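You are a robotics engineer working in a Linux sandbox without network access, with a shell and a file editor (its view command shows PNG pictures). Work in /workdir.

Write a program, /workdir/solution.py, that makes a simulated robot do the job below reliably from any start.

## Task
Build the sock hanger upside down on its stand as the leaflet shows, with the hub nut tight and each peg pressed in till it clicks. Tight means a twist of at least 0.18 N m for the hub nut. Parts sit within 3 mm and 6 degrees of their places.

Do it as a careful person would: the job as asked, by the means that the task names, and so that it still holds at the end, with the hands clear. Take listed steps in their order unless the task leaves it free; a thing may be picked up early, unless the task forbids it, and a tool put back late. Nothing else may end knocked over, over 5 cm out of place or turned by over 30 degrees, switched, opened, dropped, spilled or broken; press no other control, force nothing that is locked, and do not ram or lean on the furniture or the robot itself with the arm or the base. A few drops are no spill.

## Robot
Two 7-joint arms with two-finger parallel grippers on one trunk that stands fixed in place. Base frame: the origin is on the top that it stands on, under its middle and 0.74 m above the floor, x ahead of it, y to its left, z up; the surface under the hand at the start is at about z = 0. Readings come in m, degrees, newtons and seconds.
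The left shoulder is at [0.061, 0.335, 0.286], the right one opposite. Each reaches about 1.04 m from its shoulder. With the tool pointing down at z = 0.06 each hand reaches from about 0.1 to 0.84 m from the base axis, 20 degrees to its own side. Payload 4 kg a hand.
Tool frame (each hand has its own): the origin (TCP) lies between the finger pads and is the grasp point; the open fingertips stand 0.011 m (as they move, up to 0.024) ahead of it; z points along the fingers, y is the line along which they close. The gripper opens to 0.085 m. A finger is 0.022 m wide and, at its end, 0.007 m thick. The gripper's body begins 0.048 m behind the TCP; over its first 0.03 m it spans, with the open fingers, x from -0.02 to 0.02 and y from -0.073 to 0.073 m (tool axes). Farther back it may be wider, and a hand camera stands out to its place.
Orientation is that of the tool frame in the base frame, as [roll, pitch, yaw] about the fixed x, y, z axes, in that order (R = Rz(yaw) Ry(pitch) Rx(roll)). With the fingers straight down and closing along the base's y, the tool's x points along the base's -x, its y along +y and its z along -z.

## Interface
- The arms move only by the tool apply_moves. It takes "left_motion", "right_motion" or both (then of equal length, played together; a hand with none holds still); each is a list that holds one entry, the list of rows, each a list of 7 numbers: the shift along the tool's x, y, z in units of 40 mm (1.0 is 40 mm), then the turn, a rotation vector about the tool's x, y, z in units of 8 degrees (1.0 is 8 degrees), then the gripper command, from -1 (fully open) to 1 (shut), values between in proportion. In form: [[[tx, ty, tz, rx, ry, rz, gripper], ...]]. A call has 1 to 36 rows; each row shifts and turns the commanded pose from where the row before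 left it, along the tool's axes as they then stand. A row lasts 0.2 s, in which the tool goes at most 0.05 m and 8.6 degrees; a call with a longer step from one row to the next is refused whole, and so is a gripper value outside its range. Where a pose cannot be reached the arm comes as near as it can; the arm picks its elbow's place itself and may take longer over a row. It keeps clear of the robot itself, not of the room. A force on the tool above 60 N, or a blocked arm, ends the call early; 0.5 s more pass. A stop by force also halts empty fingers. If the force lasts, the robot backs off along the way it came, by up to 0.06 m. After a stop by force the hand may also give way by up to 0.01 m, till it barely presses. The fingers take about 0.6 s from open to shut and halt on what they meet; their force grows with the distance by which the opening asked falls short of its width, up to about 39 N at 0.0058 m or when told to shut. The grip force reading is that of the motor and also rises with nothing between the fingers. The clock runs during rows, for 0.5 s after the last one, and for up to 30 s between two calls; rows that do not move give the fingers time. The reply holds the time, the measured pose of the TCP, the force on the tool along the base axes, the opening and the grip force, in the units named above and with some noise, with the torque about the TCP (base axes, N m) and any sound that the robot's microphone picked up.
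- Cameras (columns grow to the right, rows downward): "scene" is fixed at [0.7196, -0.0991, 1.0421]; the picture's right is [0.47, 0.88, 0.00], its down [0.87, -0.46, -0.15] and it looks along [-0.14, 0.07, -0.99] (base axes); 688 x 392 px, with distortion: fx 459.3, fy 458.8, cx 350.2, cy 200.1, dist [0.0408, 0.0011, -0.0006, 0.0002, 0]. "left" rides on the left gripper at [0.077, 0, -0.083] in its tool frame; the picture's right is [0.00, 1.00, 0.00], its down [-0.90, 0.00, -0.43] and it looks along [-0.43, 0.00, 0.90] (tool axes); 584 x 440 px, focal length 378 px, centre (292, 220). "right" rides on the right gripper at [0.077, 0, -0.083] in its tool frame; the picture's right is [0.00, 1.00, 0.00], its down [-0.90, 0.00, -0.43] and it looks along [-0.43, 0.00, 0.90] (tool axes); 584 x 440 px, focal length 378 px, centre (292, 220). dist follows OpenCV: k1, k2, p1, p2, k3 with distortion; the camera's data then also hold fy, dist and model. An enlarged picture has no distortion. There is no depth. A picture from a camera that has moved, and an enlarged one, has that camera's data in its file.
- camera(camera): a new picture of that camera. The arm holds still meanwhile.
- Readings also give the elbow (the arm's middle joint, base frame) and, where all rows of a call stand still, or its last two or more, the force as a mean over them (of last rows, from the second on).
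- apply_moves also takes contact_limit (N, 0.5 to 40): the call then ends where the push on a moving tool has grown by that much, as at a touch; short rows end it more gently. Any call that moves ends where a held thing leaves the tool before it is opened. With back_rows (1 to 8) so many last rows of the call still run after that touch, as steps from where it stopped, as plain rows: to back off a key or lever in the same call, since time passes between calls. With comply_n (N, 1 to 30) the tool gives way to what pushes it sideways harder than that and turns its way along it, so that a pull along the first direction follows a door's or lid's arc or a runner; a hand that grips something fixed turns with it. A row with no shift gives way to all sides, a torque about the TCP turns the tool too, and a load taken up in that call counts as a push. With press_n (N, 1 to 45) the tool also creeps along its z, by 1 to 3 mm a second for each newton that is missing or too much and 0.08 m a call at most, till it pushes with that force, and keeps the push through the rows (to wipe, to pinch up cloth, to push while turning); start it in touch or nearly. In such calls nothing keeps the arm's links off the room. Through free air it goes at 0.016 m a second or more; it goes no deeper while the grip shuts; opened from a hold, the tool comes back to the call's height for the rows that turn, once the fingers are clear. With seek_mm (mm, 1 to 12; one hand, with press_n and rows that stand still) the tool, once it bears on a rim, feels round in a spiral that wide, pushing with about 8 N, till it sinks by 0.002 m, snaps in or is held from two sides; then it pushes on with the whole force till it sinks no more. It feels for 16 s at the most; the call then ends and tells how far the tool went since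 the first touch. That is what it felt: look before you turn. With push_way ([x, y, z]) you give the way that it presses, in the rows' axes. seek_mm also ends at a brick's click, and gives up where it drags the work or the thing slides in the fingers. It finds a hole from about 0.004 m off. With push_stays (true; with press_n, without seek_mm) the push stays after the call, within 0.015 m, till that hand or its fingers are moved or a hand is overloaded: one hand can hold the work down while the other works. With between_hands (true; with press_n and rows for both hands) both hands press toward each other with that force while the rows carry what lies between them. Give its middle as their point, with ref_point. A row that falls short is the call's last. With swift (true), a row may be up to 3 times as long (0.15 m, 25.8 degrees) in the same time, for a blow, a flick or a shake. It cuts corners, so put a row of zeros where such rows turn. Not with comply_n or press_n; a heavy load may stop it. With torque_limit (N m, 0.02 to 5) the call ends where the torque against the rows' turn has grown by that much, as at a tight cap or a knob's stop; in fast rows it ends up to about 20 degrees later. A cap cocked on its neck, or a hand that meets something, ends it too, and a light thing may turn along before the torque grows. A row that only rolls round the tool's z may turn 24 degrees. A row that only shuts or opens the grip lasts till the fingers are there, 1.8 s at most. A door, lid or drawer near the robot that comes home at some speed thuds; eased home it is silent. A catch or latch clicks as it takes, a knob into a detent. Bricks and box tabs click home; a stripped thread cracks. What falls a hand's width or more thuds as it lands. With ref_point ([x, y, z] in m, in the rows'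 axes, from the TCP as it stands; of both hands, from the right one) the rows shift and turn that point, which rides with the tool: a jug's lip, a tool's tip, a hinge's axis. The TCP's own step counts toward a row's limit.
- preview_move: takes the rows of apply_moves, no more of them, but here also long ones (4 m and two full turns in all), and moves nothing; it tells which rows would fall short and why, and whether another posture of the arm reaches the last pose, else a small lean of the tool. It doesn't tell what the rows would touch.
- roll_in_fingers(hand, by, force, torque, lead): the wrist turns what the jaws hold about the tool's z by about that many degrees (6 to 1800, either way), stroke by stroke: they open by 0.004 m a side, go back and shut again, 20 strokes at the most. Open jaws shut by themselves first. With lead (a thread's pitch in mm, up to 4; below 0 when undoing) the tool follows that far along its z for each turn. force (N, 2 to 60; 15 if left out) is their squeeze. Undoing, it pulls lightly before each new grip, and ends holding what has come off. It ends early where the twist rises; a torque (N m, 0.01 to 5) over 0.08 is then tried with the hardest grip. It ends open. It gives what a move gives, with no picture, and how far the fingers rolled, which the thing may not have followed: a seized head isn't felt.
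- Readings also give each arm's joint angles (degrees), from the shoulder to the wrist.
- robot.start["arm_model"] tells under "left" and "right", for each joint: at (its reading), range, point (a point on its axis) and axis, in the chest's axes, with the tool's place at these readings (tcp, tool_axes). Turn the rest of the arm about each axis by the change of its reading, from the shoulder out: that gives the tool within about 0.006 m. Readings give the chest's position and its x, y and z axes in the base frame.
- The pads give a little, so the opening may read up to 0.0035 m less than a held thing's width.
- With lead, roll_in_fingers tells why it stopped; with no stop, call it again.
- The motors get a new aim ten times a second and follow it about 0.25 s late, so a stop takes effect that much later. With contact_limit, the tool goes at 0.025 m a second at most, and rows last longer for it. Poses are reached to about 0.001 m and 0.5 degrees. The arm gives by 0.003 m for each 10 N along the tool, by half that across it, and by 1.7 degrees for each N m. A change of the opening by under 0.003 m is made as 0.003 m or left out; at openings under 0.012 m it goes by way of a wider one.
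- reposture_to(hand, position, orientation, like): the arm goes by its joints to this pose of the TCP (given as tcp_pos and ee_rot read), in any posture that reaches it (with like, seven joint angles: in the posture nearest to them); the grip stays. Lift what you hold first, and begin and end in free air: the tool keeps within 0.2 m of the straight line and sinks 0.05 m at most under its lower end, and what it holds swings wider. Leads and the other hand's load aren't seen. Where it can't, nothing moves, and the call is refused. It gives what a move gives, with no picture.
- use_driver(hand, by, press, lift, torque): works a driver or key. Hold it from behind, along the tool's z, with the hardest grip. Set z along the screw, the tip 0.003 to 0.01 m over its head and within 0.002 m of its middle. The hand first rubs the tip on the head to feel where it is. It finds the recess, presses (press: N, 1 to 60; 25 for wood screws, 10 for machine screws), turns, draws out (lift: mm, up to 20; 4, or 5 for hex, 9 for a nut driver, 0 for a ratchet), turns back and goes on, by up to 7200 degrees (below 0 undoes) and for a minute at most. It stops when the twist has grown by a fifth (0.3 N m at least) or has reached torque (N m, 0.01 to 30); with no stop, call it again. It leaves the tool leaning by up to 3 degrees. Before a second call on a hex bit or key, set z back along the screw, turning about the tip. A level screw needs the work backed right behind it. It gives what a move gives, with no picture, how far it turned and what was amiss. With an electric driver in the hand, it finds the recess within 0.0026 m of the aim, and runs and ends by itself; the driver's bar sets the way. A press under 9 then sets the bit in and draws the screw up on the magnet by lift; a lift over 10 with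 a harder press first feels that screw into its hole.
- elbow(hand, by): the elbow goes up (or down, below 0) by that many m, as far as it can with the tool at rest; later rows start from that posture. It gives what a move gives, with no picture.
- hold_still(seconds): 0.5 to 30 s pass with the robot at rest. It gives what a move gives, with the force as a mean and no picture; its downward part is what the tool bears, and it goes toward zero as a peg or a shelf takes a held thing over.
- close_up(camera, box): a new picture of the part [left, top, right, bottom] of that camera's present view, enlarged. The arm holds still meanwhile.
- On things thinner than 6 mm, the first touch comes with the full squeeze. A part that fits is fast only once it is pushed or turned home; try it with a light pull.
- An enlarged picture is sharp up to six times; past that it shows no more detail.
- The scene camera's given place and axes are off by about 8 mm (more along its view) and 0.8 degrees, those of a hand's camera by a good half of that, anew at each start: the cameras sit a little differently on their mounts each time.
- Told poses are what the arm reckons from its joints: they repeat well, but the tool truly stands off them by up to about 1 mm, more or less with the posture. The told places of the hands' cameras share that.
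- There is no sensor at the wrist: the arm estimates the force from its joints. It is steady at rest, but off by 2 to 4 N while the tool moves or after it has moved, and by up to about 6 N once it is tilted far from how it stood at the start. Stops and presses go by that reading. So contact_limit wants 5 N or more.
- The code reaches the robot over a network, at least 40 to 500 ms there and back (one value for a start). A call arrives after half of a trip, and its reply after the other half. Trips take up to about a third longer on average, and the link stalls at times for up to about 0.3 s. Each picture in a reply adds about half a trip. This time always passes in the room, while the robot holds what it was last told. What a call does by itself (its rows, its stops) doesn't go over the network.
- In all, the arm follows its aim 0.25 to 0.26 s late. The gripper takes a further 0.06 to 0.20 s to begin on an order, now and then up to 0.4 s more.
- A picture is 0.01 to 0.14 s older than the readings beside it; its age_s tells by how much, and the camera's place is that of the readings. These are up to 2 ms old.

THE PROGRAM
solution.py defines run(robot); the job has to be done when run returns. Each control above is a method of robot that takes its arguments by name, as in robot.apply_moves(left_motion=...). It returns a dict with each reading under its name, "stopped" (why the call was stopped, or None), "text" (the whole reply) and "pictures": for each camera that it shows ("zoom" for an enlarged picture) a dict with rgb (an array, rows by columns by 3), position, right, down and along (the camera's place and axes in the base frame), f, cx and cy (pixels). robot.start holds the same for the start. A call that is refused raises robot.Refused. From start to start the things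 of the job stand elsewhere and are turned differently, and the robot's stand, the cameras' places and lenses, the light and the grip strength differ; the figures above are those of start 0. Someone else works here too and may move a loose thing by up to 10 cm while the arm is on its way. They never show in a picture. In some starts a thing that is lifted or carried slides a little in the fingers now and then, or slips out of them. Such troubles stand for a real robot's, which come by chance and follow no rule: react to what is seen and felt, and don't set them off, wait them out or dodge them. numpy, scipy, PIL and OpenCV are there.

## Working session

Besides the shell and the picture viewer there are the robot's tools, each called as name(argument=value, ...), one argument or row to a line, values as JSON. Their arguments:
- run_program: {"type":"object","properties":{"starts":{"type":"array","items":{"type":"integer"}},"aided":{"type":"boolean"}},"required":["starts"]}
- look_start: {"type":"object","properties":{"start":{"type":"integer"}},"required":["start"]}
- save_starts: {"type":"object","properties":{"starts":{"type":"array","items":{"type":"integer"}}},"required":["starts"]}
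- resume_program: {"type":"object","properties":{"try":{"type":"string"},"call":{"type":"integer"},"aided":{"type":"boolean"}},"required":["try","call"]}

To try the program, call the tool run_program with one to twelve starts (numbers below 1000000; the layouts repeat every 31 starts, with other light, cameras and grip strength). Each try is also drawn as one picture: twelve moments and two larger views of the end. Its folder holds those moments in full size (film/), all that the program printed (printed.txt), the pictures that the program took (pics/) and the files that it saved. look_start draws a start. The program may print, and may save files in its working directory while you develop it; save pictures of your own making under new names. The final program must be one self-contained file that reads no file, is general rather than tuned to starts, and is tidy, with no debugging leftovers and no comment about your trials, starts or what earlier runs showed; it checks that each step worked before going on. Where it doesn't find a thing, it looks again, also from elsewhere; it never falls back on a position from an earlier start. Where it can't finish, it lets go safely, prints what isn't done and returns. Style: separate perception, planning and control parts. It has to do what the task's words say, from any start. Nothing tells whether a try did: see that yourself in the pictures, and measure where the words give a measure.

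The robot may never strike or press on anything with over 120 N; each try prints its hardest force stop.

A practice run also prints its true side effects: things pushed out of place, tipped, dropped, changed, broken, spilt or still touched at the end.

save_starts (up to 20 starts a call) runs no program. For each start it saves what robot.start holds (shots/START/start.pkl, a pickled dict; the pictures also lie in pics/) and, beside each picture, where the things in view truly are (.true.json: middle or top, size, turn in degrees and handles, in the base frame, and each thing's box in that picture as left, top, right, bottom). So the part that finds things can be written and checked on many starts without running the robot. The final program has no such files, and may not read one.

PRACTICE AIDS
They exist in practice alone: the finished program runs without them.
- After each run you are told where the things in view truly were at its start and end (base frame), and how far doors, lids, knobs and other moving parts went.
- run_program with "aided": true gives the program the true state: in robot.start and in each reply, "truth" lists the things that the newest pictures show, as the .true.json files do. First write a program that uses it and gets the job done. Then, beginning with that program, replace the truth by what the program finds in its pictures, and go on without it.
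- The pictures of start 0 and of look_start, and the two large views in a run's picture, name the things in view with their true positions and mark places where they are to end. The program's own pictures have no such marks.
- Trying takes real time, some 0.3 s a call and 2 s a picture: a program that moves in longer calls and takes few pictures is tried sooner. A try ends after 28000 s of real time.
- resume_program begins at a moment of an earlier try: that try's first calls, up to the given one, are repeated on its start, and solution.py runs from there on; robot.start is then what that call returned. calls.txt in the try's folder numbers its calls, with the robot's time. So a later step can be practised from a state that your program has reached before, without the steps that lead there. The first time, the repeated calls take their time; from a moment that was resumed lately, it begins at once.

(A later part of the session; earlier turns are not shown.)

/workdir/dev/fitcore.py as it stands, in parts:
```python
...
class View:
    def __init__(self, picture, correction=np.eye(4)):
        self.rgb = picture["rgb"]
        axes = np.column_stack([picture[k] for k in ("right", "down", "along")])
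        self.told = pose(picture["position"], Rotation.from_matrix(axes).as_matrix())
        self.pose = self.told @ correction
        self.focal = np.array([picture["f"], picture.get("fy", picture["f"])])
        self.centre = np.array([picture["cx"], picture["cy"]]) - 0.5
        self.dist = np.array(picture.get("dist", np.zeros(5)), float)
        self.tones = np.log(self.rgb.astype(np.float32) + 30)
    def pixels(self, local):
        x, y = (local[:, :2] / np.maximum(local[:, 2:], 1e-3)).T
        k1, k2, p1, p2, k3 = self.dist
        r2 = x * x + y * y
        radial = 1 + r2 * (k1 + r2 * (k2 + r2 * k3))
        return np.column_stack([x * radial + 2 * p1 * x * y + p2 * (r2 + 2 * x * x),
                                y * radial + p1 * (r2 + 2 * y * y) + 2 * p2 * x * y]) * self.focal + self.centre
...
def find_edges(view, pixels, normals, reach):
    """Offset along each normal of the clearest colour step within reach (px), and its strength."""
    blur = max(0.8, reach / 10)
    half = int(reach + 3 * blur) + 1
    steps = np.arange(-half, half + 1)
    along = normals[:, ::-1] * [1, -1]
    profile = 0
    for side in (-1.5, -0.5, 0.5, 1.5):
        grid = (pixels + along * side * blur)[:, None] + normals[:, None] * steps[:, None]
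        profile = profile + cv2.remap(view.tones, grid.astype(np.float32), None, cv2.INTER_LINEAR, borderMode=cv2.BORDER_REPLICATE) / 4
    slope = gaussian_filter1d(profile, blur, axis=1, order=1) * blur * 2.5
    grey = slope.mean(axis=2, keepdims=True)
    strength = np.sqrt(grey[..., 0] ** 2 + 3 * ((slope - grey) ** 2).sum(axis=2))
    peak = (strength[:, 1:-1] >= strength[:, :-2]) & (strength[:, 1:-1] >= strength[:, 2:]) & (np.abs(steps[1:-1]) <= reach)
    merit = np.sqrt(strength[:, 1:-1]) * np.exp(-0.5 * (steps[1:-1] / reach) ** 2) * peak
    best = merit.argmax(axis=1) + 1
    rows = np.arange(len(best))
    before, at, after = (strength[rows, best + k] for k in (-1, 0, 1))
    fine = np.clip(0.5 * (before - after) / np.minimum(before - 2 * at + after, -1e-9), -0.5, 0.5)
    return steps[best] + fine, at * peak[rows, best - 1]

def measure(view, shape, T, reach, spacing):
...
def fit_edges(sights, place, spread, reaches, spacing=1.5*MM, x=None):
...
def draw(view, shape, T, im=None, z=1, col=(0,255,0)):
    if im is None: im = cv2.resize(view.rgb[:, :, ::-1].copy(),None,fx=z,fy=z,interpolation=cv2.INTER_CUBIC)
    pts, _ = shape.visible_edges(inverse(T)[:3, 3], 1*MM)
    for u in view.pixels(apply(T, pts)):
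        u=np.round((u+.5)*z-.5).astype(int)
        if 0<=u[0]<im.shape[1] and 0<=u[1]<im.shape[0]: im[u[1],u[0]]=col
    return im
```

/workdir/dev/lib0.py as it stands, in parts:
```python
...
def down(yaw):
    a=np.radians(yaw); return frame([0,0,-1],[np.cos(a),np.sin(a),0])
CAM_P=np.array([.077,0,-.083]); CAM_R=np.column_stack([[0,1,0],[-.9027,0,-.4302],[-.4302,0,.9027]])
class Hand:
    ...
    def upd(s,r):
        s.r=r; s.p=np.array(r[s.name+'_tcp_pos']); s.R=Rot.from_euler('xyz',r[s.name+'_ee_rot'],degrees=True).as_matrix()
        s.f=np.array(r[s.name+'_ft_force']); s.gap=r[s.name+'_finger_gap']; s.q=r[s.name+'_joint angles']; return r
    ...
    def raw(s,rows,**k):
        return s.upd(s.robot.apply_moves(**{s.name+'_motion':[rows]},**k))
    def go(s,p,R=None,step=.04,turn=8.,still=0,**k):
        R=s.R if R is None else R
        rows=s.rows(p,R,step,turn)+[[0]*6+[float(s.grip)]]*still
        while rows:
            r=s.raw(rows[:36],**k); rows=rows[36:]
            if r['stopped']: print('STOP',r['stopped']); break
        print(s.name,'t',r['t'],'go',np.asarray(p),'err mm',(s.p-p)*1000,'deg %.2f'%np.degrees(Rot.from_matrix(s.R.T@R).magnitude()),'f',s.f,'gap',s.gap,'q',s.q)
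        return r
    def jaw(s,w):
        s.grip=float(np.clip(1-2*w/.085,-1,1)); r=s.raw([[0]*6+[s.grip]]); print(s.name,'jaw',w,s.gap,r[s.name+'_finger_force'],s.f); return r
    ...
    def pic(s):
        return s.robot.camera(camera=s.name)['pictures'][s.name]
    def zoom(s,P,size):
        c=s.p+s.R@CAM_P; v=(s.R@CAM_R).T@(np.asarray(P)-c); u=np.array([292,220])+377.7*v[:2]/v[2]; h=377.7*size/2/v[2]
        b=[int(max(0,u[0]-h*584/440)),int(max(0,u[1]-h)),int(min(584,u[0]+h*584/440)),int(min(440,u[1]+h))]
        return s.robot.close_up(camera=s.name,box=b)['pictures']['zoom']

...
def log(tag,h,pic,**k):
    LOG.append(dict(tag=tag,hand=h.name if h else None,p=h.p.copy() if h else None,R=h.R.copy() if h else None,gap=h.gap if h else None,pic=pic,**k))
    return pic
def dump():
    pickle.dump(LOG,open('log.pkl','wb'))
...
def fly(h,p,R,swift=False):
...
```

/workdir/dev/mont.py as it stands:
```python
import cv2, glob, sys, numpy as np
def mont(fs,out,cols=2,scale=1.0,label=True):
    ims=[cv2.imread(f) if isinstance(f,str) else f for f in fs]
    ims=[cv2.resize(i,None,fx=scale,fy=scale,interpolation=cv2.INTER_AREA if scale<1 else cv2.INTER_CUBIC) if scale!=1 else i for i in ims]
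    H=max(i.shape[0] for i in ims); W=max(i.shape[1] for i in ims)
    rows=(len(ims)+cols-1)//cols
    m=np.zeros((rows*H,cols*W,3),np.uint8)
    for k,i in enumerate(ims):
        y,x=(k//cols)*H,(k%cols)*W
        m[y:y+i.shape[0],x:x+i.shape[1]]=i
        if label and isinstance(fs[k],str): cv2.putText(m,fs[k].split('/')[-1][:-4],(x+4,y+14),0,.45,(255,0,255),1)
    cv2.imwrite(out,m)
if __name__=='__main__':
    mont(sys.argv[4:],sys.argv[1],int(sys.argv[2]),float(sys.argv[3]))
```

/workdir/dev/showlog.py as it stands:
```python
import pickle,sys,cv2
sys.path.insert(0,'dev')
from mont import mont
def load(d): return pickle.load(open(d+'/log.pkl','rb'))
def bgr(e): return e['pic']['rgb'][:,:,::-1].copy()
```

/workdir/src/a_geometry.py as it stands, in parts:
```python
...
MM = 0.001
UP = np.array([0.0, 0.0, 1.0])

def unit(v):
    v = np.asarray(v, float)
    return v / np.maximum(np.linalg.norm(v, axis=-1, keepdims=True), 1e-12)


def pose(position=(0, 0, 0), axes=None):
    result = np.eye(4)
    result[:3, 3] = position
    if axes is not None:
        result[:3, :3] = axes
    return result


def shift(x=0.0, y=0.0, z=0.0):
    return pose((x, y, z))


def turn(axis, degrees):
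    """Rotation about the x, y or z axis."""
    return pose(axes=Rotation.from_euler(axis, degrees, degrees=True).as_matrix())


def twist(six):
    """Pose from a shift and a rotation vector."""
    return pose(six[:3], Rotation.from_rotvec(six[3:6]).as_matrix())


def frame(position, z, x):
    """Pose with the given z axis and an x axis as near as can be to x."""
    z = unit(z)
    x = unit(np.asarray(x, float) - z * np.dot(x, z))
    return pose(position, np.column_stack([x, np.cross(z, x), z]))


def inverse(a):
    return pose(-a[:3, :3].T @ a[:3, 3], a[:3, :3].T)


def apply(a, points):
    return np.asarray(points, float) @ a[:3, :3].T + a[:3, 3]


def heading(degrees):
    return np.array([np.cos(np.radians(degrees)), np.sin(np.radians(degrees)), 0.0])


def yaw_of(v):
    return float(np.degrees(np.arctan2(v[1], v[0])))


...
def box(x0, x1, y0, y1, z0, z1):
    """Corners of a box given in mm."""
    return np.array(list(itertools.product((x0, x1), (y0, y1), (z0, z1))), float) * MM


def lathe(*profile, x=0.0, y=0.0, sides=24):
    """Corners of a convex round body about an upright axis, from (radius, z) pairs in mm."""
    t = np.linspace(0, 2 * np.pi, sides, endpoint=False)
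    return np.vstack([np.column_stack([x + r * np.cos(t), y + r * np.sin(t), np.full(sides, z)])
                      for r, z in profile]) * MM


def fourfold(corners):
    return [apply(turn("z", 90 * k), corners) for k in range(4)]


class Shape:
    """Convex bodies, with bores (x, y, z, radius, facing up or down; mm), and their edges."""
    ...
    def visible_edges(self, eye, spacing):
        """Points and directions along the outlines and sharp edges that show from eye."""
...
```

View /workdir/pics/a.png

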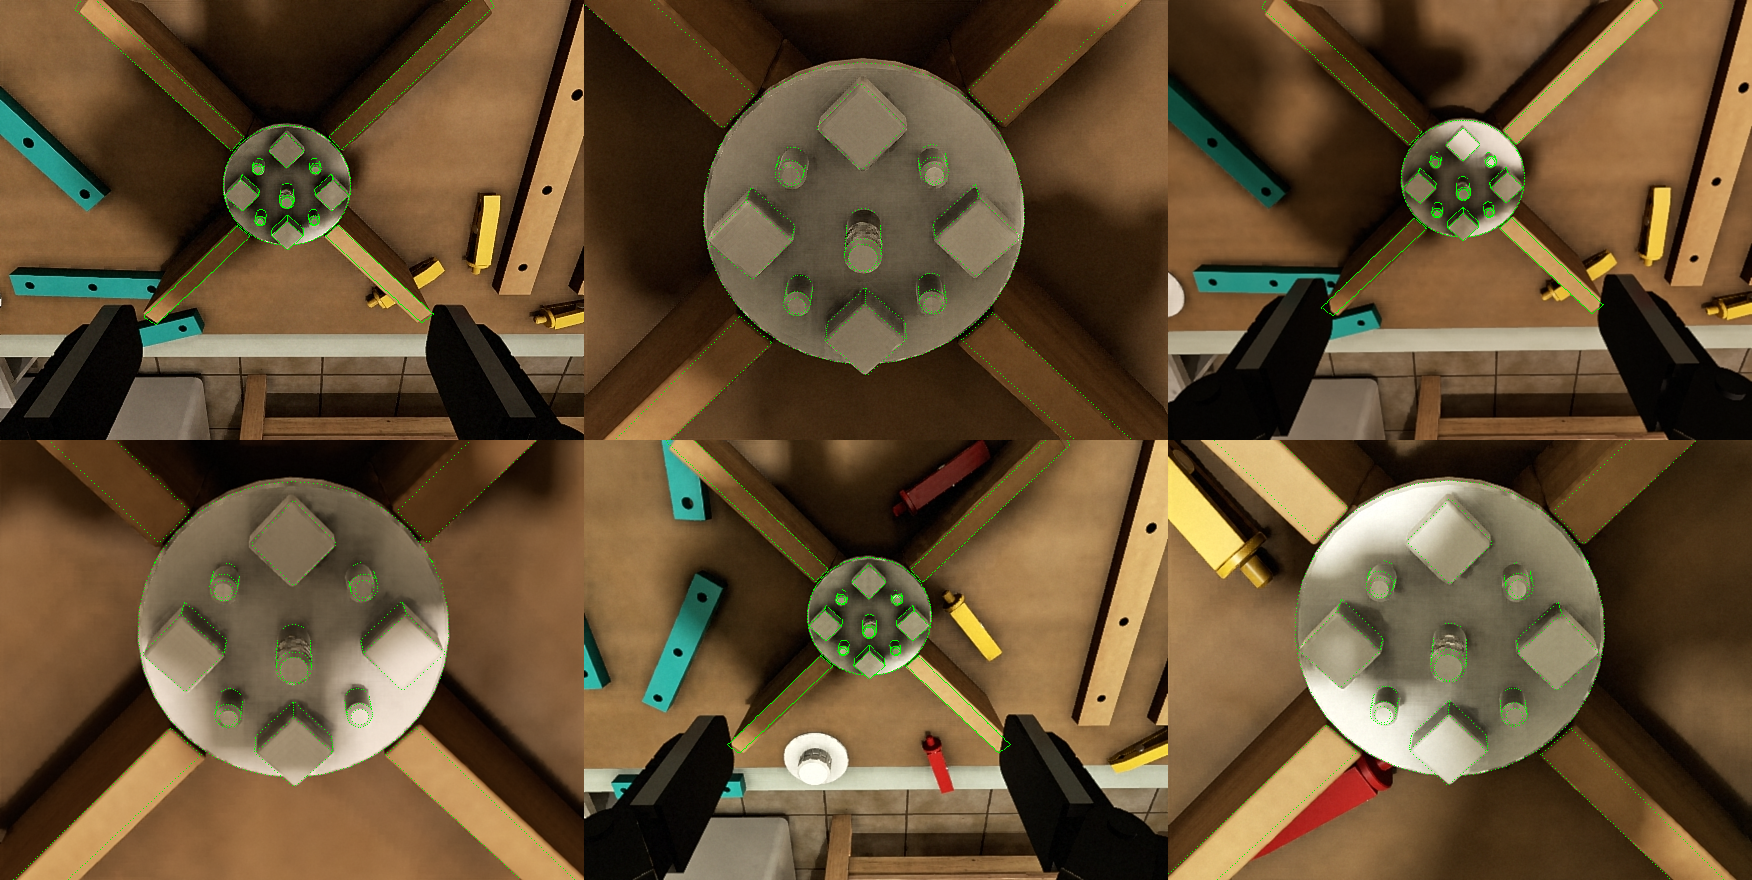

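```bash
cd /workdir; cat > dev/dims.py <<'EOF'
from fitcore import *
from showlog import *
from scipy.spatial import cKDTree
import json
def loadpng(base):
    p=json.load(open(base+'.json')); p['rgb']=cv2.imread(base+'.png')[:,:,::-1].copy(); return p
def refine(build,D,free,views,Ts,reaches,pose_spread=(.003,)*3+(.03,)*3):
    D=dict(D); Ts=list(Ts)
    for reach in reaches:
        S=build(D); Sp=[build({**D,k:D[k]+.02}) for k in free]
        A=np.eye(len(free))*1.; b=np.zeros(len(free)); sc=[]
        for i,v in enumerate(views):
            y,s=fit_edges([(v,S)],lambda y:[Ts[i]@twist(y)],pose_spread,[reach*MM]*2,spacing=.8*MM); Ts[i]=T=Ts[i]@twist(y); sc.append(s)
            pts,nrm,tg,st,px,scale=measure(v,S,T,reach*MM,.8*MM)
            r=((v.pixels(apply(T,pts))-tg)*nrm).sum(1)
            eye=inverse(T)[:3,3]; J=[]
            for s2 in Sp:
                q,w=s2.visible_edges(eye,.8*MM); d,j=cKDTree(q).query(pts)
                q2=q[j]+w[j]*((pts-q[j])*w[j]).sum(1)[:,None]
                dd=((v.pixels(apply(T,q2))-tg)*nrm).sum(1)-r
                dd[np.linalg.norm(q2-pts,axis=1)>.06*MM]=0
                J.append(dd/.02)
            Jp=np.column_stack([(((v.pixels(apply(T@twist(e*1e-3*np.array(pose_spread)),pts))-tg)*nrm).sum(1)-r)/1e-3 for e in np.eye(6)])
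            J=np.column_stack(J); w=np.minimum(st/.25,1)**2/(1+(r/(px/2.5))**2)**2
            Hp=np.linalg.inv(Jp.T@(Jp*w[:,None])+np.eye(6)*4); C=J.T@(Jp*w[:,None])
            A+=J.T@(J*w[:,None])-C@Hp@C.T; b+=J.T@(w*r)-C@Hp@(Jp.T@(w*r))
        dx=-np.linalg.solve(A,b)
        for k,e in zip(free,dx): D[k]+=float(np.clip(e,-reach,reach))
    print({k:round(v,2) for k,v in D.items()},np.round(sc,2))
    return D,Ts
def hubS(d):
    return Shape([lathe((d['R'],-d['th']),(d['R'],-d['ch']),(d['R']-d['ch'],0),sides=48)]+fourfold(box(d['b0'],d['b1'],d['b0'],d['b1'],0,d['bh']))+fourfold(lathe((d['pw'],0),(d['pw'],d['ph']-1),(d['pw']-1,d['ph']),x=d['pr'],sides=16))+[lathe((d['sw'],0),(d['sw'],d['sh']-1),(d['sw']-1,d['sh']),sides=16)]+fourfold(box(d['w0'],d['w1'],-d['ww'],d['ww'],-.01+d['wz'],d['wz'])))
def armS(d):
    return Shape([box(-60.5,60.5,-d['w'],d['w'],-12,0)],[(d['h0'],0,0,d['r0'],1),(d['h1'],0,0,d['r1'],1),(d['h2'],0,0,d['r2'],1)])
def pegS(d):
    body=np.array([(sx*t,sy*d['w'],z) for t,z in ((d['t0'],-33.5),(d['t1'],d['z1']),(d['t2'],d['z2'])) for sx in(-1,1) for sy in(-1,1)])*MM
    return Shape([body,lathe((d['cr'],d['z2']),(d['cr'],d['z3'])),lathe((d['sr'],d['z3']),(d['sr'],32.7),(d['sr']-.8,33.5),sides=16)])
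def nutS(d):
    return Shape([lathe((29,0),(29,d['fh']),sides=48),lathe((d['kr'],d['fh']),(d['kr'],d['kh']-d['kc']),(d['kr']-d['kc'],d['kh']),sides=32)])
def calib(L,hand,S):
    hub=[t for t in L[0]['truth'] if t['name']=='hanger hub'][0]
    H=pose([*hub['centre'][:2],.076])@turn('z',hub['yaw'])
    vs=[View(e['pic']) for e in L[1:] if e['hand']==hand and e['tag'] in('hub','hubzoom')]
    def place(x): return [inverse(v.told@twist(x[6:]))@H@twist(x[:6]) for v in vs]
    x,sc=fit_edges([(v,S) for v in vs],place,[.003]*3+[.001,.001,.02]+[.005]*3+[.01]*3,np.array([8,6,4,3,2,1.5,1,.7,.7])*MM)
    return vs,place(x),x,H@twist(x[:6]),sc
HD=dict(R=36,th=5,ch=.8,b0=11,b1=24,bh=9,ph=10,pw=3,pr=21.5,sw=4,sh=19,w0=37,w1=131,ww=7,wz=0)
if __name__=='__main__':
    V=[];T=[]
    for d in ('runs/005_start3','runs/006_start0'):
        L=load(d)
        for hand in ('left','right'):
            vs,Ts,x,H,sc=calib(L,hand,hubS(HD)); print(x*1000,sc)
            V+=[vs[0],vs[-1]]+[v for v in vs if v.focal[0]>400]; T+=[Ts[0],Ts[-1]]+[t for v,t in zip(vs,Ts) if v.focal[0]>400]
    for n in ('010','012','015','017'):
        v=View(loadpng(f'runs/004_start0/pics/{n}_zoom'),twist(x[6:])); V.append(v); T.append(inverse(v.pose)@H)
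    D,T=refine(hubS,HD,[k for k in HD if k not in('R',)],V,T,[2,1.5,1,1,.7,.5,.5])
    mont([draw(v,hubS(D),t) for v,t in list(zip(V,T))[-6:]],'pics/a.png',3,1)
EOF
time python3 dev/dims.py
```

```text
[ 1.2357  0.0226  0.5412 -0.0226  0.0036 -9.8879  2.5728 -2.7631  7.2336  0.3385 -0.9965 -2.1269] 0.5929304957389832
[-0.6142 -1.549   0.5879 -0.0595 -0.0097 21.7972 -1.3648  4.6454  0.1938  3.2323  0.1166  6.0928] 0.5463258624076843
[ 0.6675 -0.4433  0.7686  0.0776  0.0105 -6.5071  3.3327  4.1376  0.0906  2.0958 -1.2632 -1.6423] 0.5632478594779968
[ 0.4041  0.0523 -1.0239 -0.0442 -0.0928 12.9207 -1.7172  3.1391 -4.2598 -0.3441  0.4042  2.9558] 0.5267469882965088
{'R': 36, 'th': 4.47, 'ch': 0.01, 'b0': 10.69, 'b1': 23.84, 'bh': 9.2, 'ph': 11.11, 'pw': 3.01, 'pr': 20.97, 'sw': 3.95, 'sh': 19.49, 'w0': 35.7, 'w1': 129.73, 'ww': 5.92, 'wz': 0.02} [0.87 0.87 0.84 0.86 0.85 0.79 0.85 0.84 0.84 0.83 0.83 0.82 0.89 0.81 0.84 0.78]
real	0m46.284s
user	1m13.146s
sys	0m5.033s
```

View /workdir/pics/a.png

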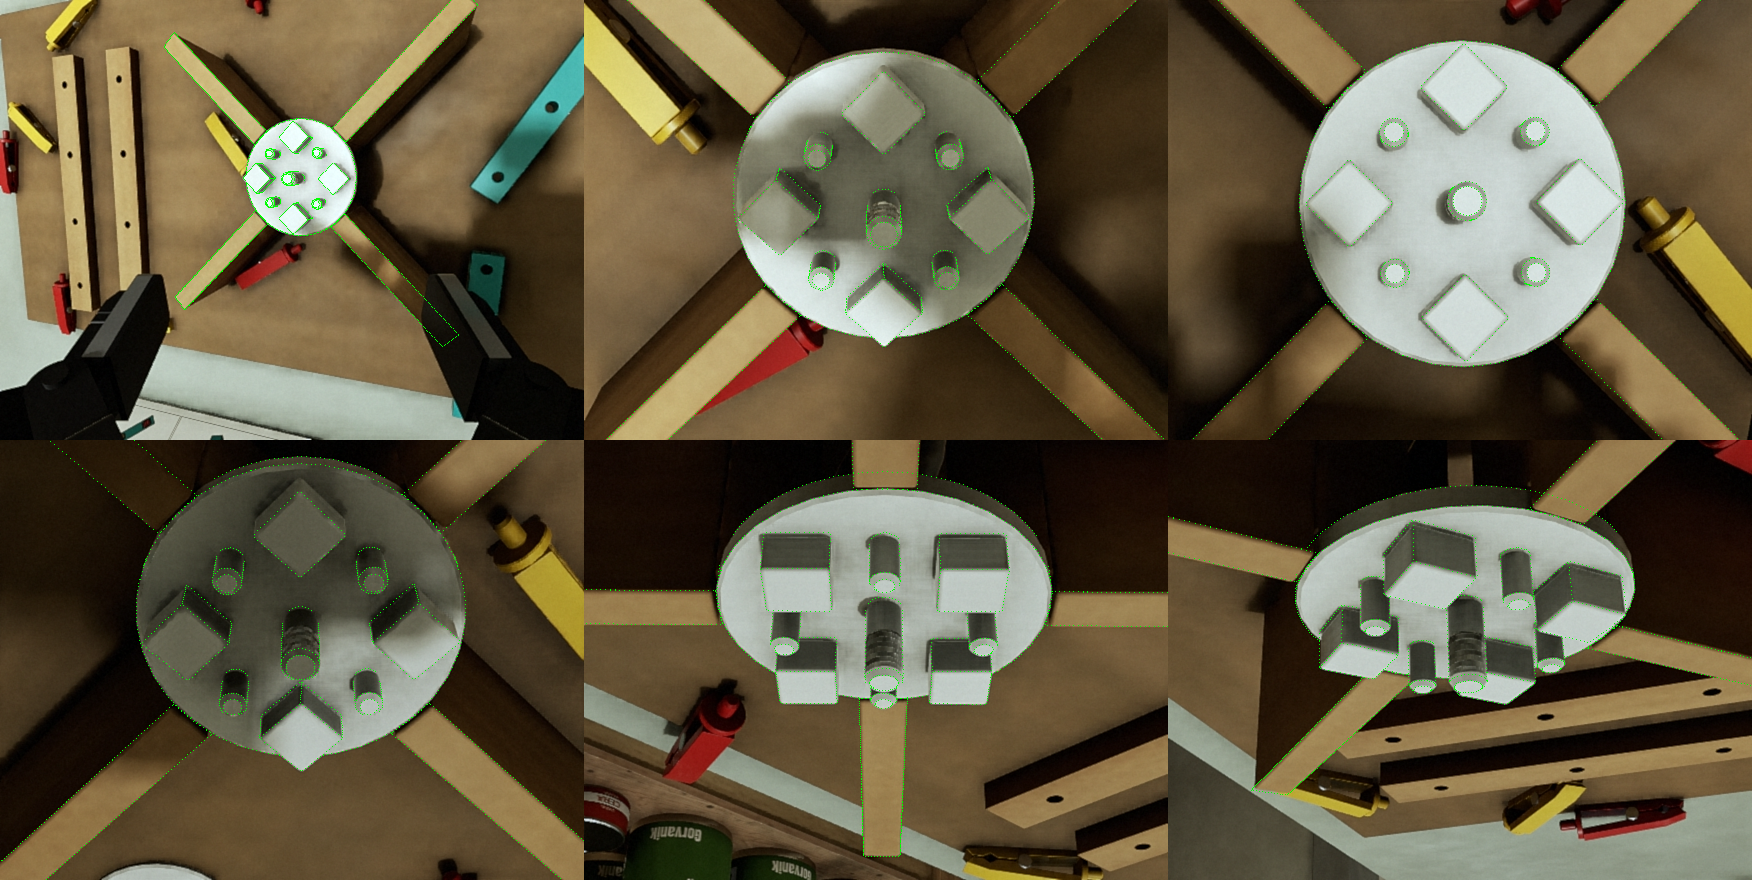

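```bash
cd /workdir; python3 - <<'EOF'
import re
s=open('dev/fitcore.py').read()
s=s.replace("self.tones = np.log(self.rgb.astype(np.float32) + 30)","self.tones = self.rgb.astype(np.float32)")
s=s.replace("axis=1, order=1) * blur * 2.5","axis=1, order=1) * blur * 2.5 / (profile.mean(axis=1, keepdims=True) + 30)")
open('dev/fitcore.py','w').write(s)
EOF
export OMP_NUM_THREADS=1 OPENBLAS_NUM_THREADS=1
cat > dev/t2.py <<'EOF'
from dims import *
HD=dict(R=36,th=4.5,ch=.05,b0=10.7,b1=23.8,bh=9.2,ph=11,pw=3,pr=21,sw=4,sh=19.5,w0=36.3,w1=130,ww=6,wz=0)
AD=dict(w=10,h0=47.5,h1=-3,h2=-51,r0=3.5,r1=3.5,r2=3.5)
PD=dict(w=6,t0=3.3,t1=6.2,z1=-23,t2=8.4,z2=21.5,z3=24.5,cr=8.5,sr=3)
ND=dict(fh=3,kr=14.5,kh=21,kc=1.5)
arms=[];pegs=[];nuts=[];C={}
for d in ('runs/005_start3','runs/006_start0','runs/006_start4','runs/006_start8'):
    L=load(d)
    for hand in ('left','right'):
        vs,Ts,x,H,sc=calib(L,hand,hubS(HD)); print(d,hand,x*1000,round(sc,2)); C[d,hand]=(twist(x[6:]),H)
        for e in L[1:]:
            if e['tag']!='part' or e['hand']!=hand: continue
            t=e['truth']; v=View(e['pic'],twist(x[6:])); c=np.array(t['centre'])
            if t['name']=='hanger arm' and t['tilt']==0: arms.append((v,inverse(v.pose)@pose(c+[0,0,.006])@turn('z',t['yaw'])))
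            if t['name']=='swivel peg' and t['tilt']==93 and c[2]>.015: pegs.append((v,inverse(v.pose)@frame(c,-heading(t['yaw'])+UP*.05,UP)))
            if t['name']=='hub nut' and t['tilt']==0: nuts.append((v,inverse(v.pose)@pose(c-[0,0,.0105])))
pickle.dump(C,open('dev/cal.pkl','wb'))
c=C['runs/006_start0','left'][0]
for n,p,yaw in (('026',[.555,.194,.019],-135),('028',[.555,.194,.019],-135),('033',[.519,.234,.019],173)):
    v=View(loadpng(f'runs/004_start0/pics/{n}_zoom'),c); pegs.append((v,inverse(v.pose)@frame(p,-heading(yaw)+UP*.05,UP)))
c=C['runs/006_start0','right'][0]
for n in ('019','022'):
    v=View(loadpng(f'runs/004_start0/pics/{n}_zoom'),c); nuts.append((v,inverse(v.pose)@pose([.658,-.16,.012])))
ims=[]
for build,D,X in ((armS,AD,arms[:8]),(pegS,PD,pegs[-12:]),(nutS,ND,nuts)):
    V,T0=zip(*X)
    D,T=refine(build,D,list(D),V,T0,[2,1.5,1,1,.7,.5,.5],(.002,)*3+(.02,)*3)
    print([((v.pose@t)[:3,3]-(v.pose@t0)[:3,3]).round(4)*1000 for v,t,t0 in zip(V,T,T0)])
    ims+=[draw(v,build(D),t) for v,t in list(zip(V,T))[-3:]]
mont(ims,'pics/a.png',3,1)
EOF
time python3 dev/t2.py
```

```text
runs/005_start3 left [ 1.2421 -0.0141  0.2104 -0.1818 -0.2563  0.4494  2.1592 -2.8217  6.8617 -0.4221  0.7866  0.1935] 0.85
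runs/005_start3 right [-0.5899 -1.4853  0.546  -0.2087  0.4944  4.0302 -1.5981  4.849  -1.2646  2.9905  0.3973 11.9959] 0.82
runs/006_start0 left [ 0.6172 -0.5426  0.2054  0.0688 -0.1263  2.0413  3.2855  4.7555 -0.7368  4.522  -1.6032  2.4395] 0.82
runs/006_start0 right [ 0.2418  0.0518 -1.1262  0.0618 -0.1148 10.5864 -2.3361  3.8584 -6.5927  1.3507  3.9272 -6.0557] 0.8
runs/006_start4 left [-0.7807  0.1577  0.2908  0.0392 -0.0179 -1.4401 -1.4622 -0.4047 -3.0632  5.237   7.6559  1.6795] 0.77
runs/006_start4 right [ 1.2006  0.9492 -1.7339  0.1963  0.0979  4.0545 -6.3785 -1.2773 -6.185   2.3667  4.9221 -0.2535] 0.8
runs/006_start8 left [-1.93   -0.1362  0.3576  0.1844  0.4374 -0.2889 -2.0102 -0.0952  2.2925  2.4326 -0.4713  1.9465] 0.78
runs/006_start8 right [-0.5369  0.4545 -1.5888  0.3416  0.3026 -1.8937  0.2109 -1.6915 -3.2383 -2.5645 -3.2468 -2.3291] 0.81
{'w': 10.0, 'h0': 46.39, 'h1': -3.65, 'h2': -50.77, 'r0': 3.61, 'r1': 3.55, 'r2': 3.61} [0.98 1.   1.   0.27 1.   1.   0.98 1.  ]
[array([1.6, 0.9, 0.5]), array([1.3, 0.8, 0.7]), array([1.5, 0.7, 0.3]), array([0.1, 0.1, 0.5]), array([-0.3,  0.1, -0.5]), array([ 0.4,  0.5, -1.2]), array([ 0.6, -0.1, -0.9]), array([-1.7,  0.5, -1.4])]
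{'w': 6.07, 't0': 3.09, 't1': 5.71, 'z1': -22.86, 't2': 8.01, 'z2': 21.44, 'z3': 24.32, 'cr': 8.25, 'sr': 2.87} [0.91 0.91 0.88 0.81 0.88 0.95 0.89 0.87 0.87 0.96 0.9  0.92]
[array([ 0.4, -0.7,  1.6]), array([ 0.6, -0.5,  0.6]), array([-0. , -0.7, -0.3]), array([ 0.5, -0.4, -0.7]), array([-2.1,  0.7, -1.6]), array([ 1.6, -1.1,  0.3]), array([ 0.8, -0.6,  0.4]), array([ 0.8, -0.7,  0.5]), array([ 1. , -0.6,  0.2]), array([-0.9,  1.1,  0.2]), array([0.2, 1.3, 0.8]), array([0.2, 1.3, 1. ])]
{'fh': 2.16, 'kr': 14.06, 'kh': 19.03, 'kc': 0.01} [0.79 0.7  0.75 0.83 0.59]
[array([1.4, 0.2, 1.1]), array([-0.4,  0.1, -0.3]), array([-0.1, -0.8, -1. ]), array([-0.6,  0.3, -0.9]), array([-0.3,  0.3, -0.6])]
real	0m12.473s
user	0m11.768s
sys	0m0.473s
```

View /workdir/pics/a.png

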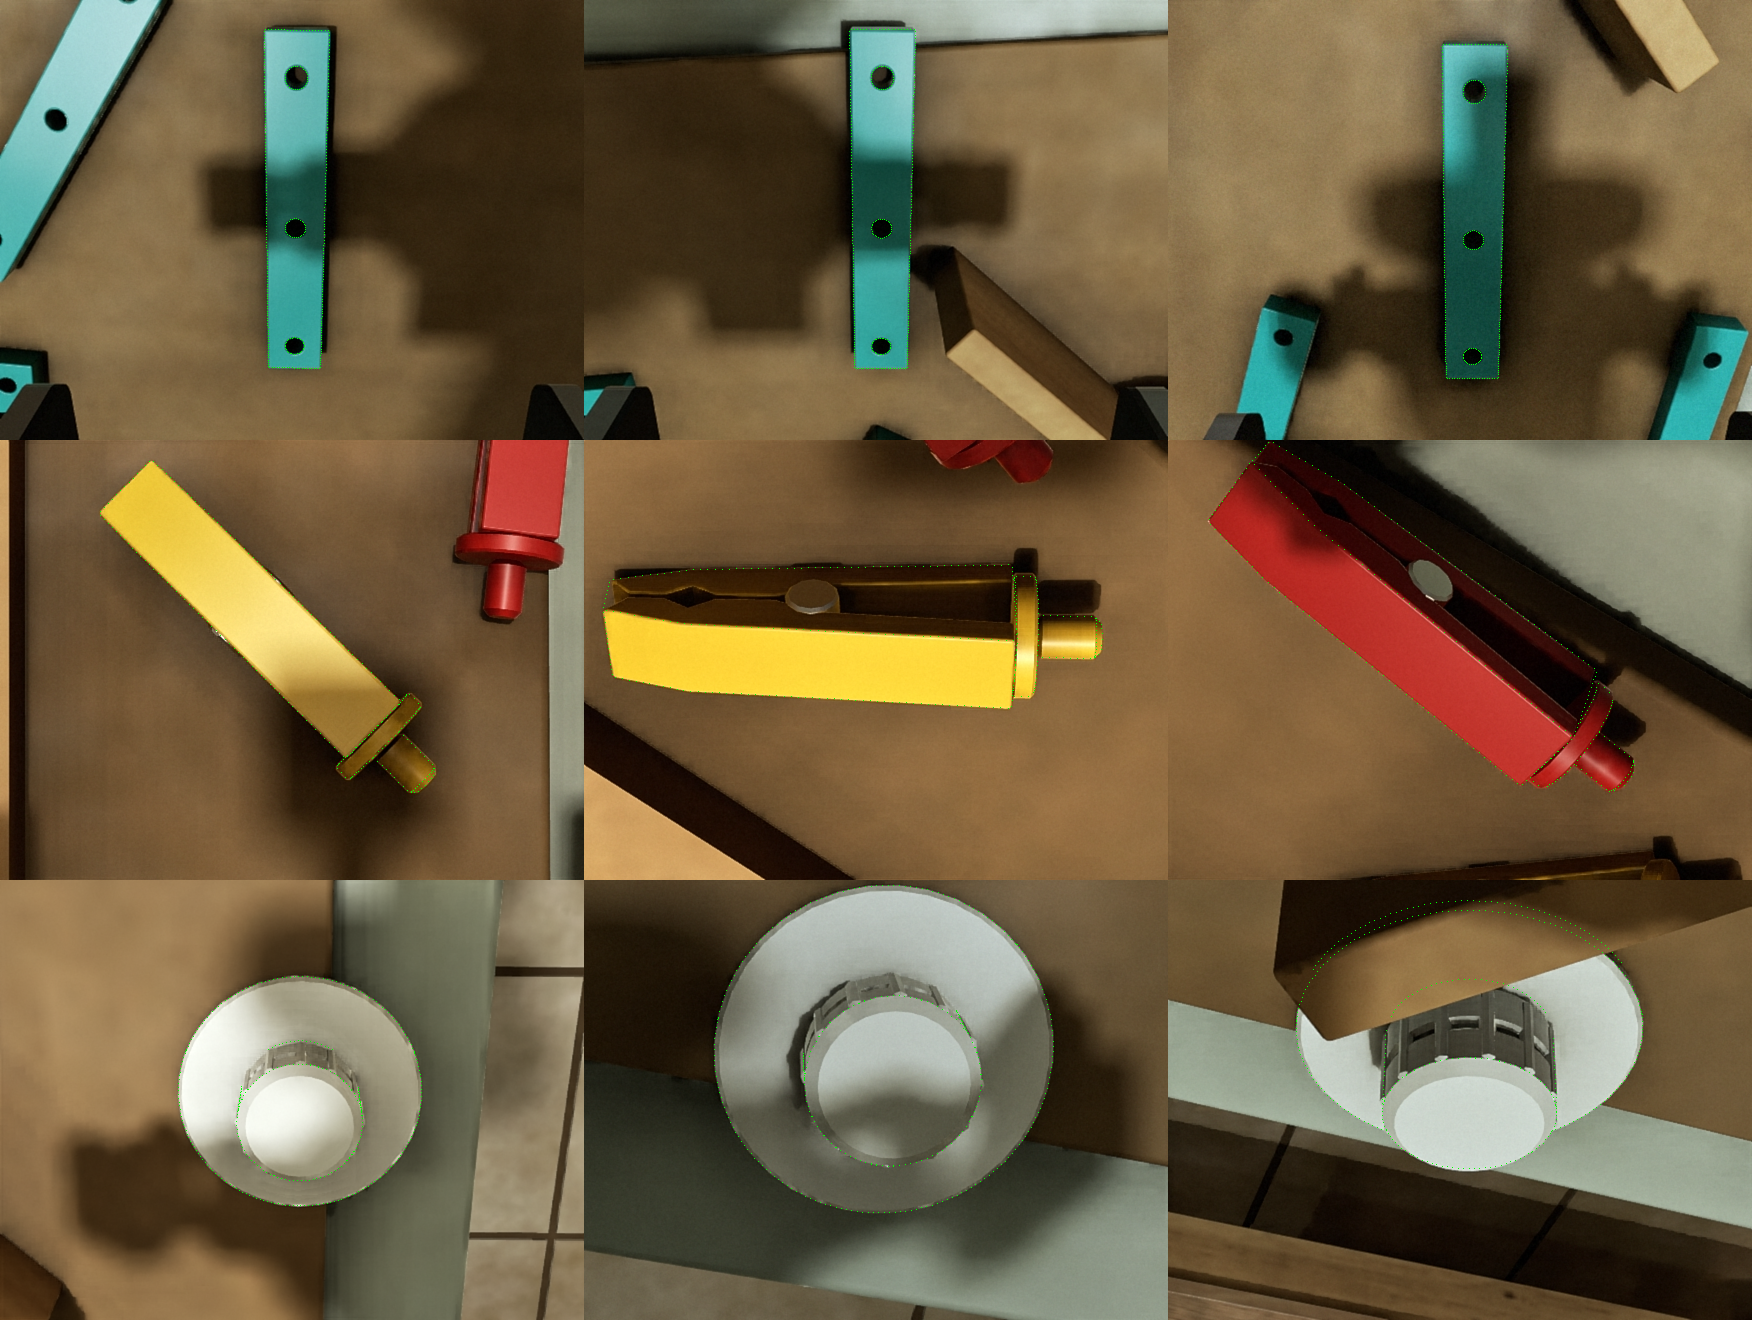

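```bash
cd /workdir; cat > dev/exp_common.py <<'EOF'
HUB=Shape([lathe((36,-4.5),(36,0),sides=48)]+fourfold(box(10.7,23.8,10.7,23.8,0,9.2))+fourfold(lathe((3,0),(3,10),(2,11),x=21,sides=16))+[lathe((4,0),(4,18.5),(3,19.5),sides=16)]+fourfold(box(36.3,130,-6,6,-.01,0)))
ARM=Shape([box(-60.5,60.5,-10,10,-6,6)],[(x,0,6,3.55,1) for x in (-50.7,-3.6,46.4)])
PEG=Shape([np.array([(sx*t,sy*6.05,z) for t,z in ((3.1,-33.5),(5.75,-22.9),(8,21.4)) for sx in(-1,1) for sy in(-1,1)])*MM,lathe((8.25,21.4),(8.25,24.4)),lathe((2.9,24.4),(2.9,32.7),(2.1,33.5),sides=16)])
NUT=Shape([lathe((29,0),(29,2.2),sides=48),lathe((14,2.2),(14,19),(12,21),sides=32)])
def T_of(h): return pose(h.p,h.R)
def fit1(v,S,W,sp=(.003,)*3+(.03,)*3,reaches=(4,3,2,1.5,1,.7,.5,.5)):
    y,s=fit_edges([(v,S)],lambda y:[inverse(v.pose)@W@twist(y)],sp,np.array(reaches)*MM,spacing=1*MM); return W@twist(y),s,y
def say(r):
    print('   |',' ; '.join(l for l in r['text'].split('\n') if not l.startswith(('left_','right_','chest','left j','right j'))),'| stopped',r['stopped'],[ (k,r[k]) for k in r if k.split('_')[0] not in('left','right','t','text','stopped','pictures') and not k.startswith(('chest','left','right'))])
def goT(h,T,**k): return h.go(T[:3,3],T[:3,:3],**k)
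def flyT(h,T,**k): return fly(h,T[:3,3],T[:3,:3],**k)
def dn(p,yaw): return pose(p,down(yaw))
EOF
mk() { (cat src/a_geometry.py; tail -n +3 dev/fitcore.py; sed 's/^def frame(/def frame3(/; s/frame(\[0,0,-1\]/frame3([0,0,-1]/; s/^def unit(/def unit3(/' dev/lib0.py; cat dev/exp_common.py; cat) > solution.py; }
declare -f mk > dev/mk.sh
mk <<'EOF'
CAL={'left':twist(np.array([2.1592,-2.8217,6.8617,-0.4221,0.7866,0.1935])*MM),'right':twist(np.array([-1.5981,4.849,-1.2646,2.9905,0.3973,11.9959])*MM)}
HH={'left':pose([.505,-.01,.076])@turn('z',135)@twist(np.array([1.2421,-0.0141,0.2104,-0.1818,-0.2563,0.4494])*MM),'right':pose([.505,-.01,.076])@turn('z',135)@twist(np.array([-0.5899,-1.4853,0.546,-0.2087,0.4944,4.0302])*MM)}
def run(robot):
    L=Hand(robot,'left'); h=Hand(robot,'right'); H=HH['right']
    # roll tests with the left hand
    fly(L,[.45,.3,.3],down(180))
    for n,d in ((8,24),(-8,24),(11,8.5),(-11,8.5)):
        t0=L.r['t']; r=L.raw([[0,0,0,0,0,float(np.sign(n)*d/8*(-1)),-1.]]*abs(n)); print('roll',n,d,'dt',r['t']-t0,L.q,L.p,r['left_ee_rot']); say(r)
    p0=L.p.copy(); r=L.raw([[1.2,0,0,0,0,0,-1.]]*2); print(L.p-p0); r=L.raw([[0,0,0,0,0,0,-1.]]*2); print(L.p-p0); r=L.raw([[0,0,0,0,0,0,-1.]]*2); print(L.p-p0)
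    fly(L,[.40,.4,.3],down(210))
    arms=[t for t in robot.start['truth'] if t['name']=='hanger arm']
    for k,t in enumerate(arms):
        c=np.array(t['centre']); h.grip=1-2*.04/.085
        flyT(h,dn([c[0],c[1],.13],t['yaw']+180))
        v=View(log('armtop',h,h.zoom(c,.15)),CAL[h.name]); A,s,y=fit1(v,ARM,pose(c)@turn('z',t['yaw'])); print('arm',s,y*1000)
        G=dn(A[:3,3]+[0,0,.0205],yaw_of(-A[:3,0]))
        goT(h,G); say(h.jaw(0))
        E=inverse(T_of(h))@A
        goT(h,shift(z=.1)@G)
        v=View(log('armheld',h,h.zoom(apply(T_of(h)@E,[-.02,0,0]),.11)),CAL[h.name]); A,s,y=fit1(v,ARM,T_of(h)@E); print('held',s,y*1000); E=inverse(T_of(h))@A
        seat=H@turn('z',90*k)@shift(.0717,0,.006)
        flyT(h,shift(z=.03)@seat@inverse(E))
        v=View(log('armover',h,h.zoom(apply(seat,[-.05,0,.01]),.11)),CAL[h.name]); A,s,y=fit1(v,ARM,T_of(h)@E,reaches=(2,1,.7,.5,.5)); print('held',s,y*1000); E=inverse(T_of(h))@A
        H2,s,y=fit1(v,HUB,H,(.002,)*3+(.003,.003,.01),reaches=(2,1.5,1,.7,.5,.5)); print('hub',s,y*1000)
        seat=H2@turn('z',90*k)@shift(.0717,0,.006)
        goT(h,shift(z=.014)@seat@inverse(E))
        say(goT(h,shift(z=-.002)@seat@inverse(E),contact_limit=6))
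        log('armin',h,h.pic())
        say(h.jaw(.04)); goT(h,shift(z=.05)@T_of(h))
    t=[t for t in robot.start['truth'] if t['name']=='hub nut'][0]; c=np.array(t['centre'])
    h.grip=1-2*.05/.085
    flyT(h,dn([c[0],c[1],.14],180))
    v=View(log('nuttop',h,h.zoom(c,.09)),CAL[h.name]); N,s,y=fit1(v,NUT,pose(c-[0,0,.0105])); print('nut',s,y*1000)
    G=dn(N[:3,3]+[0,0,.0285],180); goT(h,G); say(h.jaw(0)); E=inverse(T_of(h))@N
    goT(h,shift(z=.12)@G)
    seat=pose(H[:3,3]+[0,0,.0195])
    flyT(h,shift(z=.015)@seat@inverse(E))
    v=View(log('nutover',h,h.zoom(seat[:3,3]+[0,0,.015],.09)),CAL[h.name]); N,s,y=fit1(v,NUT,T_of(h)@E,reaches=(2,1,.7,.5,.5)); print('held',s,y*1000)
    say(goT(h,shift(z=-.008)@seat@inverse(E),contact_limit=6))
    print('nut z',(T_of(h)@E)[:3,3]-H[:3,3])
    log('nuton',h,h.pic())
    for i in range(3):
        r=h.upd(robot.roll_in_fingers(hand='right',by=720,lead=1.25,torque=.3)); say(r); print(h.q,h.f,h.gap,r['right_wrist_torque'],'nut z',(T_of(h)@E)[:3,3]-H[:3,3])
        log('nutturn',h,h.pic())
    h.grip=0.; goT(h,shift(z=.06)@T_of(h)); log('nutend',h,h.pic())
    dump()
EOF
python3 -c "import solution"
```

```text
(no output)
```

run_program(
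  starts=[3],
  aided=true,
)

```text
start 3: the program ran to its end; ended at 274 s after 79 calls; force stops 0; side effects: none; picture: runs/007_start3/film.png
truly, at the start (base frame, m): hanger arm middle [0.609, -0.171, 0.018], turned -92.0 degrees; hanger arm middle [0.665, -0.145, 0.018], turned 106.0 degrees; hanger arm middle [0.489, -0.186, 0.018], turned -142.0 degrees; hanger arm middle [0.376, -0.194, 0.018], turned 115.0 degrees; swivel peg middle [0.607, 0.293, 0.019], turned 145.0 degrees; swivel peg middle [0.556, 0.299, 0.019], turned -32.0 degrees; swivel peg middle [0.564, 0.139, 0.019], turned -178.0 degrees; swivel peg middle [0.352, 0.158, 0.019], turned 90.0 degrees; swivel peg middle [0.638, 0.234, 0.019], turned 102.0 degrees; swivel peg middle [0.483, 0.276, 0.019], turned -176.0 degrees; swivel peg middle [0.609, 0.084, 0.019], turned 125.0 degrees; swivel peg middle [0.373, 0.305, 0.019], turned -126.0 degrees; hub nut middle [0.622, -0.282, 0.023], turned 176.0 degrees; sock hanger leaflet middle [0.194, 0.063, 0.133], turned 93.0 degrees; hanger hub middle [0.505, -0.01, 0.055], turned 135.0 degrees; hanger work board middle [0.505, -0.01, 0.038], turned 90.0 degrees
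truly, at the end (base frame, m): hanger arm middle [0.455, 0.041, 0.082], turned 136.0 degrees; hanger arm middle [0.454, -0.06, 0.082], turned -134.0 degrees; hanger arm middle [0.556, -0.061, 0.082], turned -44.0 degrees; hanger arm middle [0.556, 0.04, 0.082], turned 46.0 degrees; swivel peg middle [0.607, 0.293, 0.019], turned 145.0 degrees; swivel peg middle [0.556, 0.299, 0.019], turned -32.0 degrees; swivel peg middle [0.564, 0.139, 0.019], turned -178.0 degrees; swivel peg middle [0.352, 0.158, 0.019], turned 90.0 degrees; swivel peg middle [0.638, 0.234, 0.019], turned 102.0 degrees; swivel peg middle [0.483, 0.276, 0.019], turned -176.0 degrees; swivel peg middle [0.609, 0.084, 0.019], turned 125.0 degrees; swivel peg middle [0.373, 0.305, 0.019], turned -126.0 degrees; hub nut middle [0.505, -0.01, 0.098], turned 102.0 degrees; hanger hub middle [0.505, -0.01, 0.055], turned 131.0 degrees; hanger work board middle [0.505, -0.01, 0.038], turned 90.0 degrees; sock hanger leaflet middle [0.194, 0.063, 0.133], turned 93.0 degrees
size': [0.121, 0.02, 0.012], 'yaw': 136.0, 'tilt': 0, 'foot_top_z': [0.076, 0.088]}, {'name': 'hanger arm', 'centre': [0.454, -0.06, 0.082], 'size': [0.121, 0.02, 0.012], 'yaw': -134.0, 'tilt': 0, 'foot_top_z': [0.076, 0.088]}, {'name': 'hanger arm', 'centre': [0.556, -0.061, 0.082], 'size': [0.121, 0.02, 0.012], 'yaw': -44.0, 'tilt': 0, 'foot_top_z': [0.076, 0.088]}, {'name': 'hanger arm', 'centre': [0.556, 0.04, 0.082], 'size': [0.121, 0.02, 0.012], 'yaw': 46.0, 'tilt': 0, 'foot_top_z': [0.076, 0.088]}, {'name': 'swivel peg', 'centre': [0.607, 0.293, 0.019], 'size': [0.017, 0.017, 0.067], 'yaw': 145.0, 'tilt': 93, 'foot_top_z': [0.009, 0.03]}, {'name': 'swivel peg', 'centre': [0.556, 0.299, 0.019], 'size': [0.017, 0.017, 0.067], 'yaw':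 -32.0, 'tilt': 93, 'foot_top_z': [0.009, 0.03]}, {'name': 'swivel peg', 'centre': [0.564, 0.139, 0.019], 'size': [0.017, 0.017, 0.067], 'yaw': -178.0, 'tilt': 93, 'foot_top_z': [0.009, 0.03]}, {'name': 'swivel peg', 'centre': [0.352, 0.158, 0.019], 'size': [0.017, 0.017, 0.067], 'yaw': 90.0, 'tilt': 93, 'foot_top_z': [0.009, 0.03]}, {'name': 'swivel peg', 'centre': [0.638, 0.234, 0.019], 'size': [0.017, 0.017, 0.067], 'yaw': 102.0, 'tilt': 93, 'foot_top_z': [0.009, 0.03]}, {'name': 'swivel peg', 'centre': [0.483, 0.276, 0.019], 'size': [0.017, 0.017, 0.067], 'yaw': -176.0, 'tilt': 93, 'foot_top_z': [0.009, 0.03]}, {'name': 'swivel peg', 'centre': [0.609, 0.084, 0.019], 'size': [0.017, 0.017, 0.067], 'yaw': 125.0, 'tilt': 93, 'foot_top_z': [0.009, 0.03]}, {'name': 'swivel peg', 'centre': [0.373, 0.305, 0.019], 'size': [0.017, 0.017, 0.067], 'yaw': -126.0, 'tilt': 93, 'foot_top_z': [0.009, 0.03]}, {'name': 'hub nut', 'centre': [0.505, -0.01, 0.098], 'size': [0.058, 0.058, 0.021], 'yaw': 102.0, 'tilt': 0, 'foot_top_z': [0.088, 0.109]}, {'name': 'hanger hub', 'centre': [0.505, -0.01, 0.055], 'size': [0.072, 0.072, 0.081], 'yaw': 131.0, 'tilt': 0, 'foot_top_z': [0.014, 0.095]}, {'name': 'hanger work board', 'centre': [0.505, -0.01, 0.038], 'size': [0.7, 0.33, 0.076], 'yaw': 90.0, 'tilt': 0, 'foot_top_z': [0.0, 0.076]}, {'name': 'sock hanger leaflet', 'centre': [0.194, 0.063, 0.133], 'size': [0.42, 0.193, 0.265], 'yaw': 93.0, 'tilt': 0, 'foot_top_z': [0.0, 0.265]}])]
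[35.8, 42.6, 1.1, 78.7, -1.6, 59.5, -40.0] [ 0.1 -0.2 -0.2] 0.0408 [0.06, 0.05, 0.16] nut z [-0.0003 -0.0008  0.0178]
right t 273.1 go [ 0.5064 -0.0098  0.1826] err mm [0.  0.1 0.6] deg 0.14 f [ 0.1  1.  -0.4] gap 0.0408 q [35.9, 38.7, 1.3, 74.0, -1.4, 68.0, -40.2]
```

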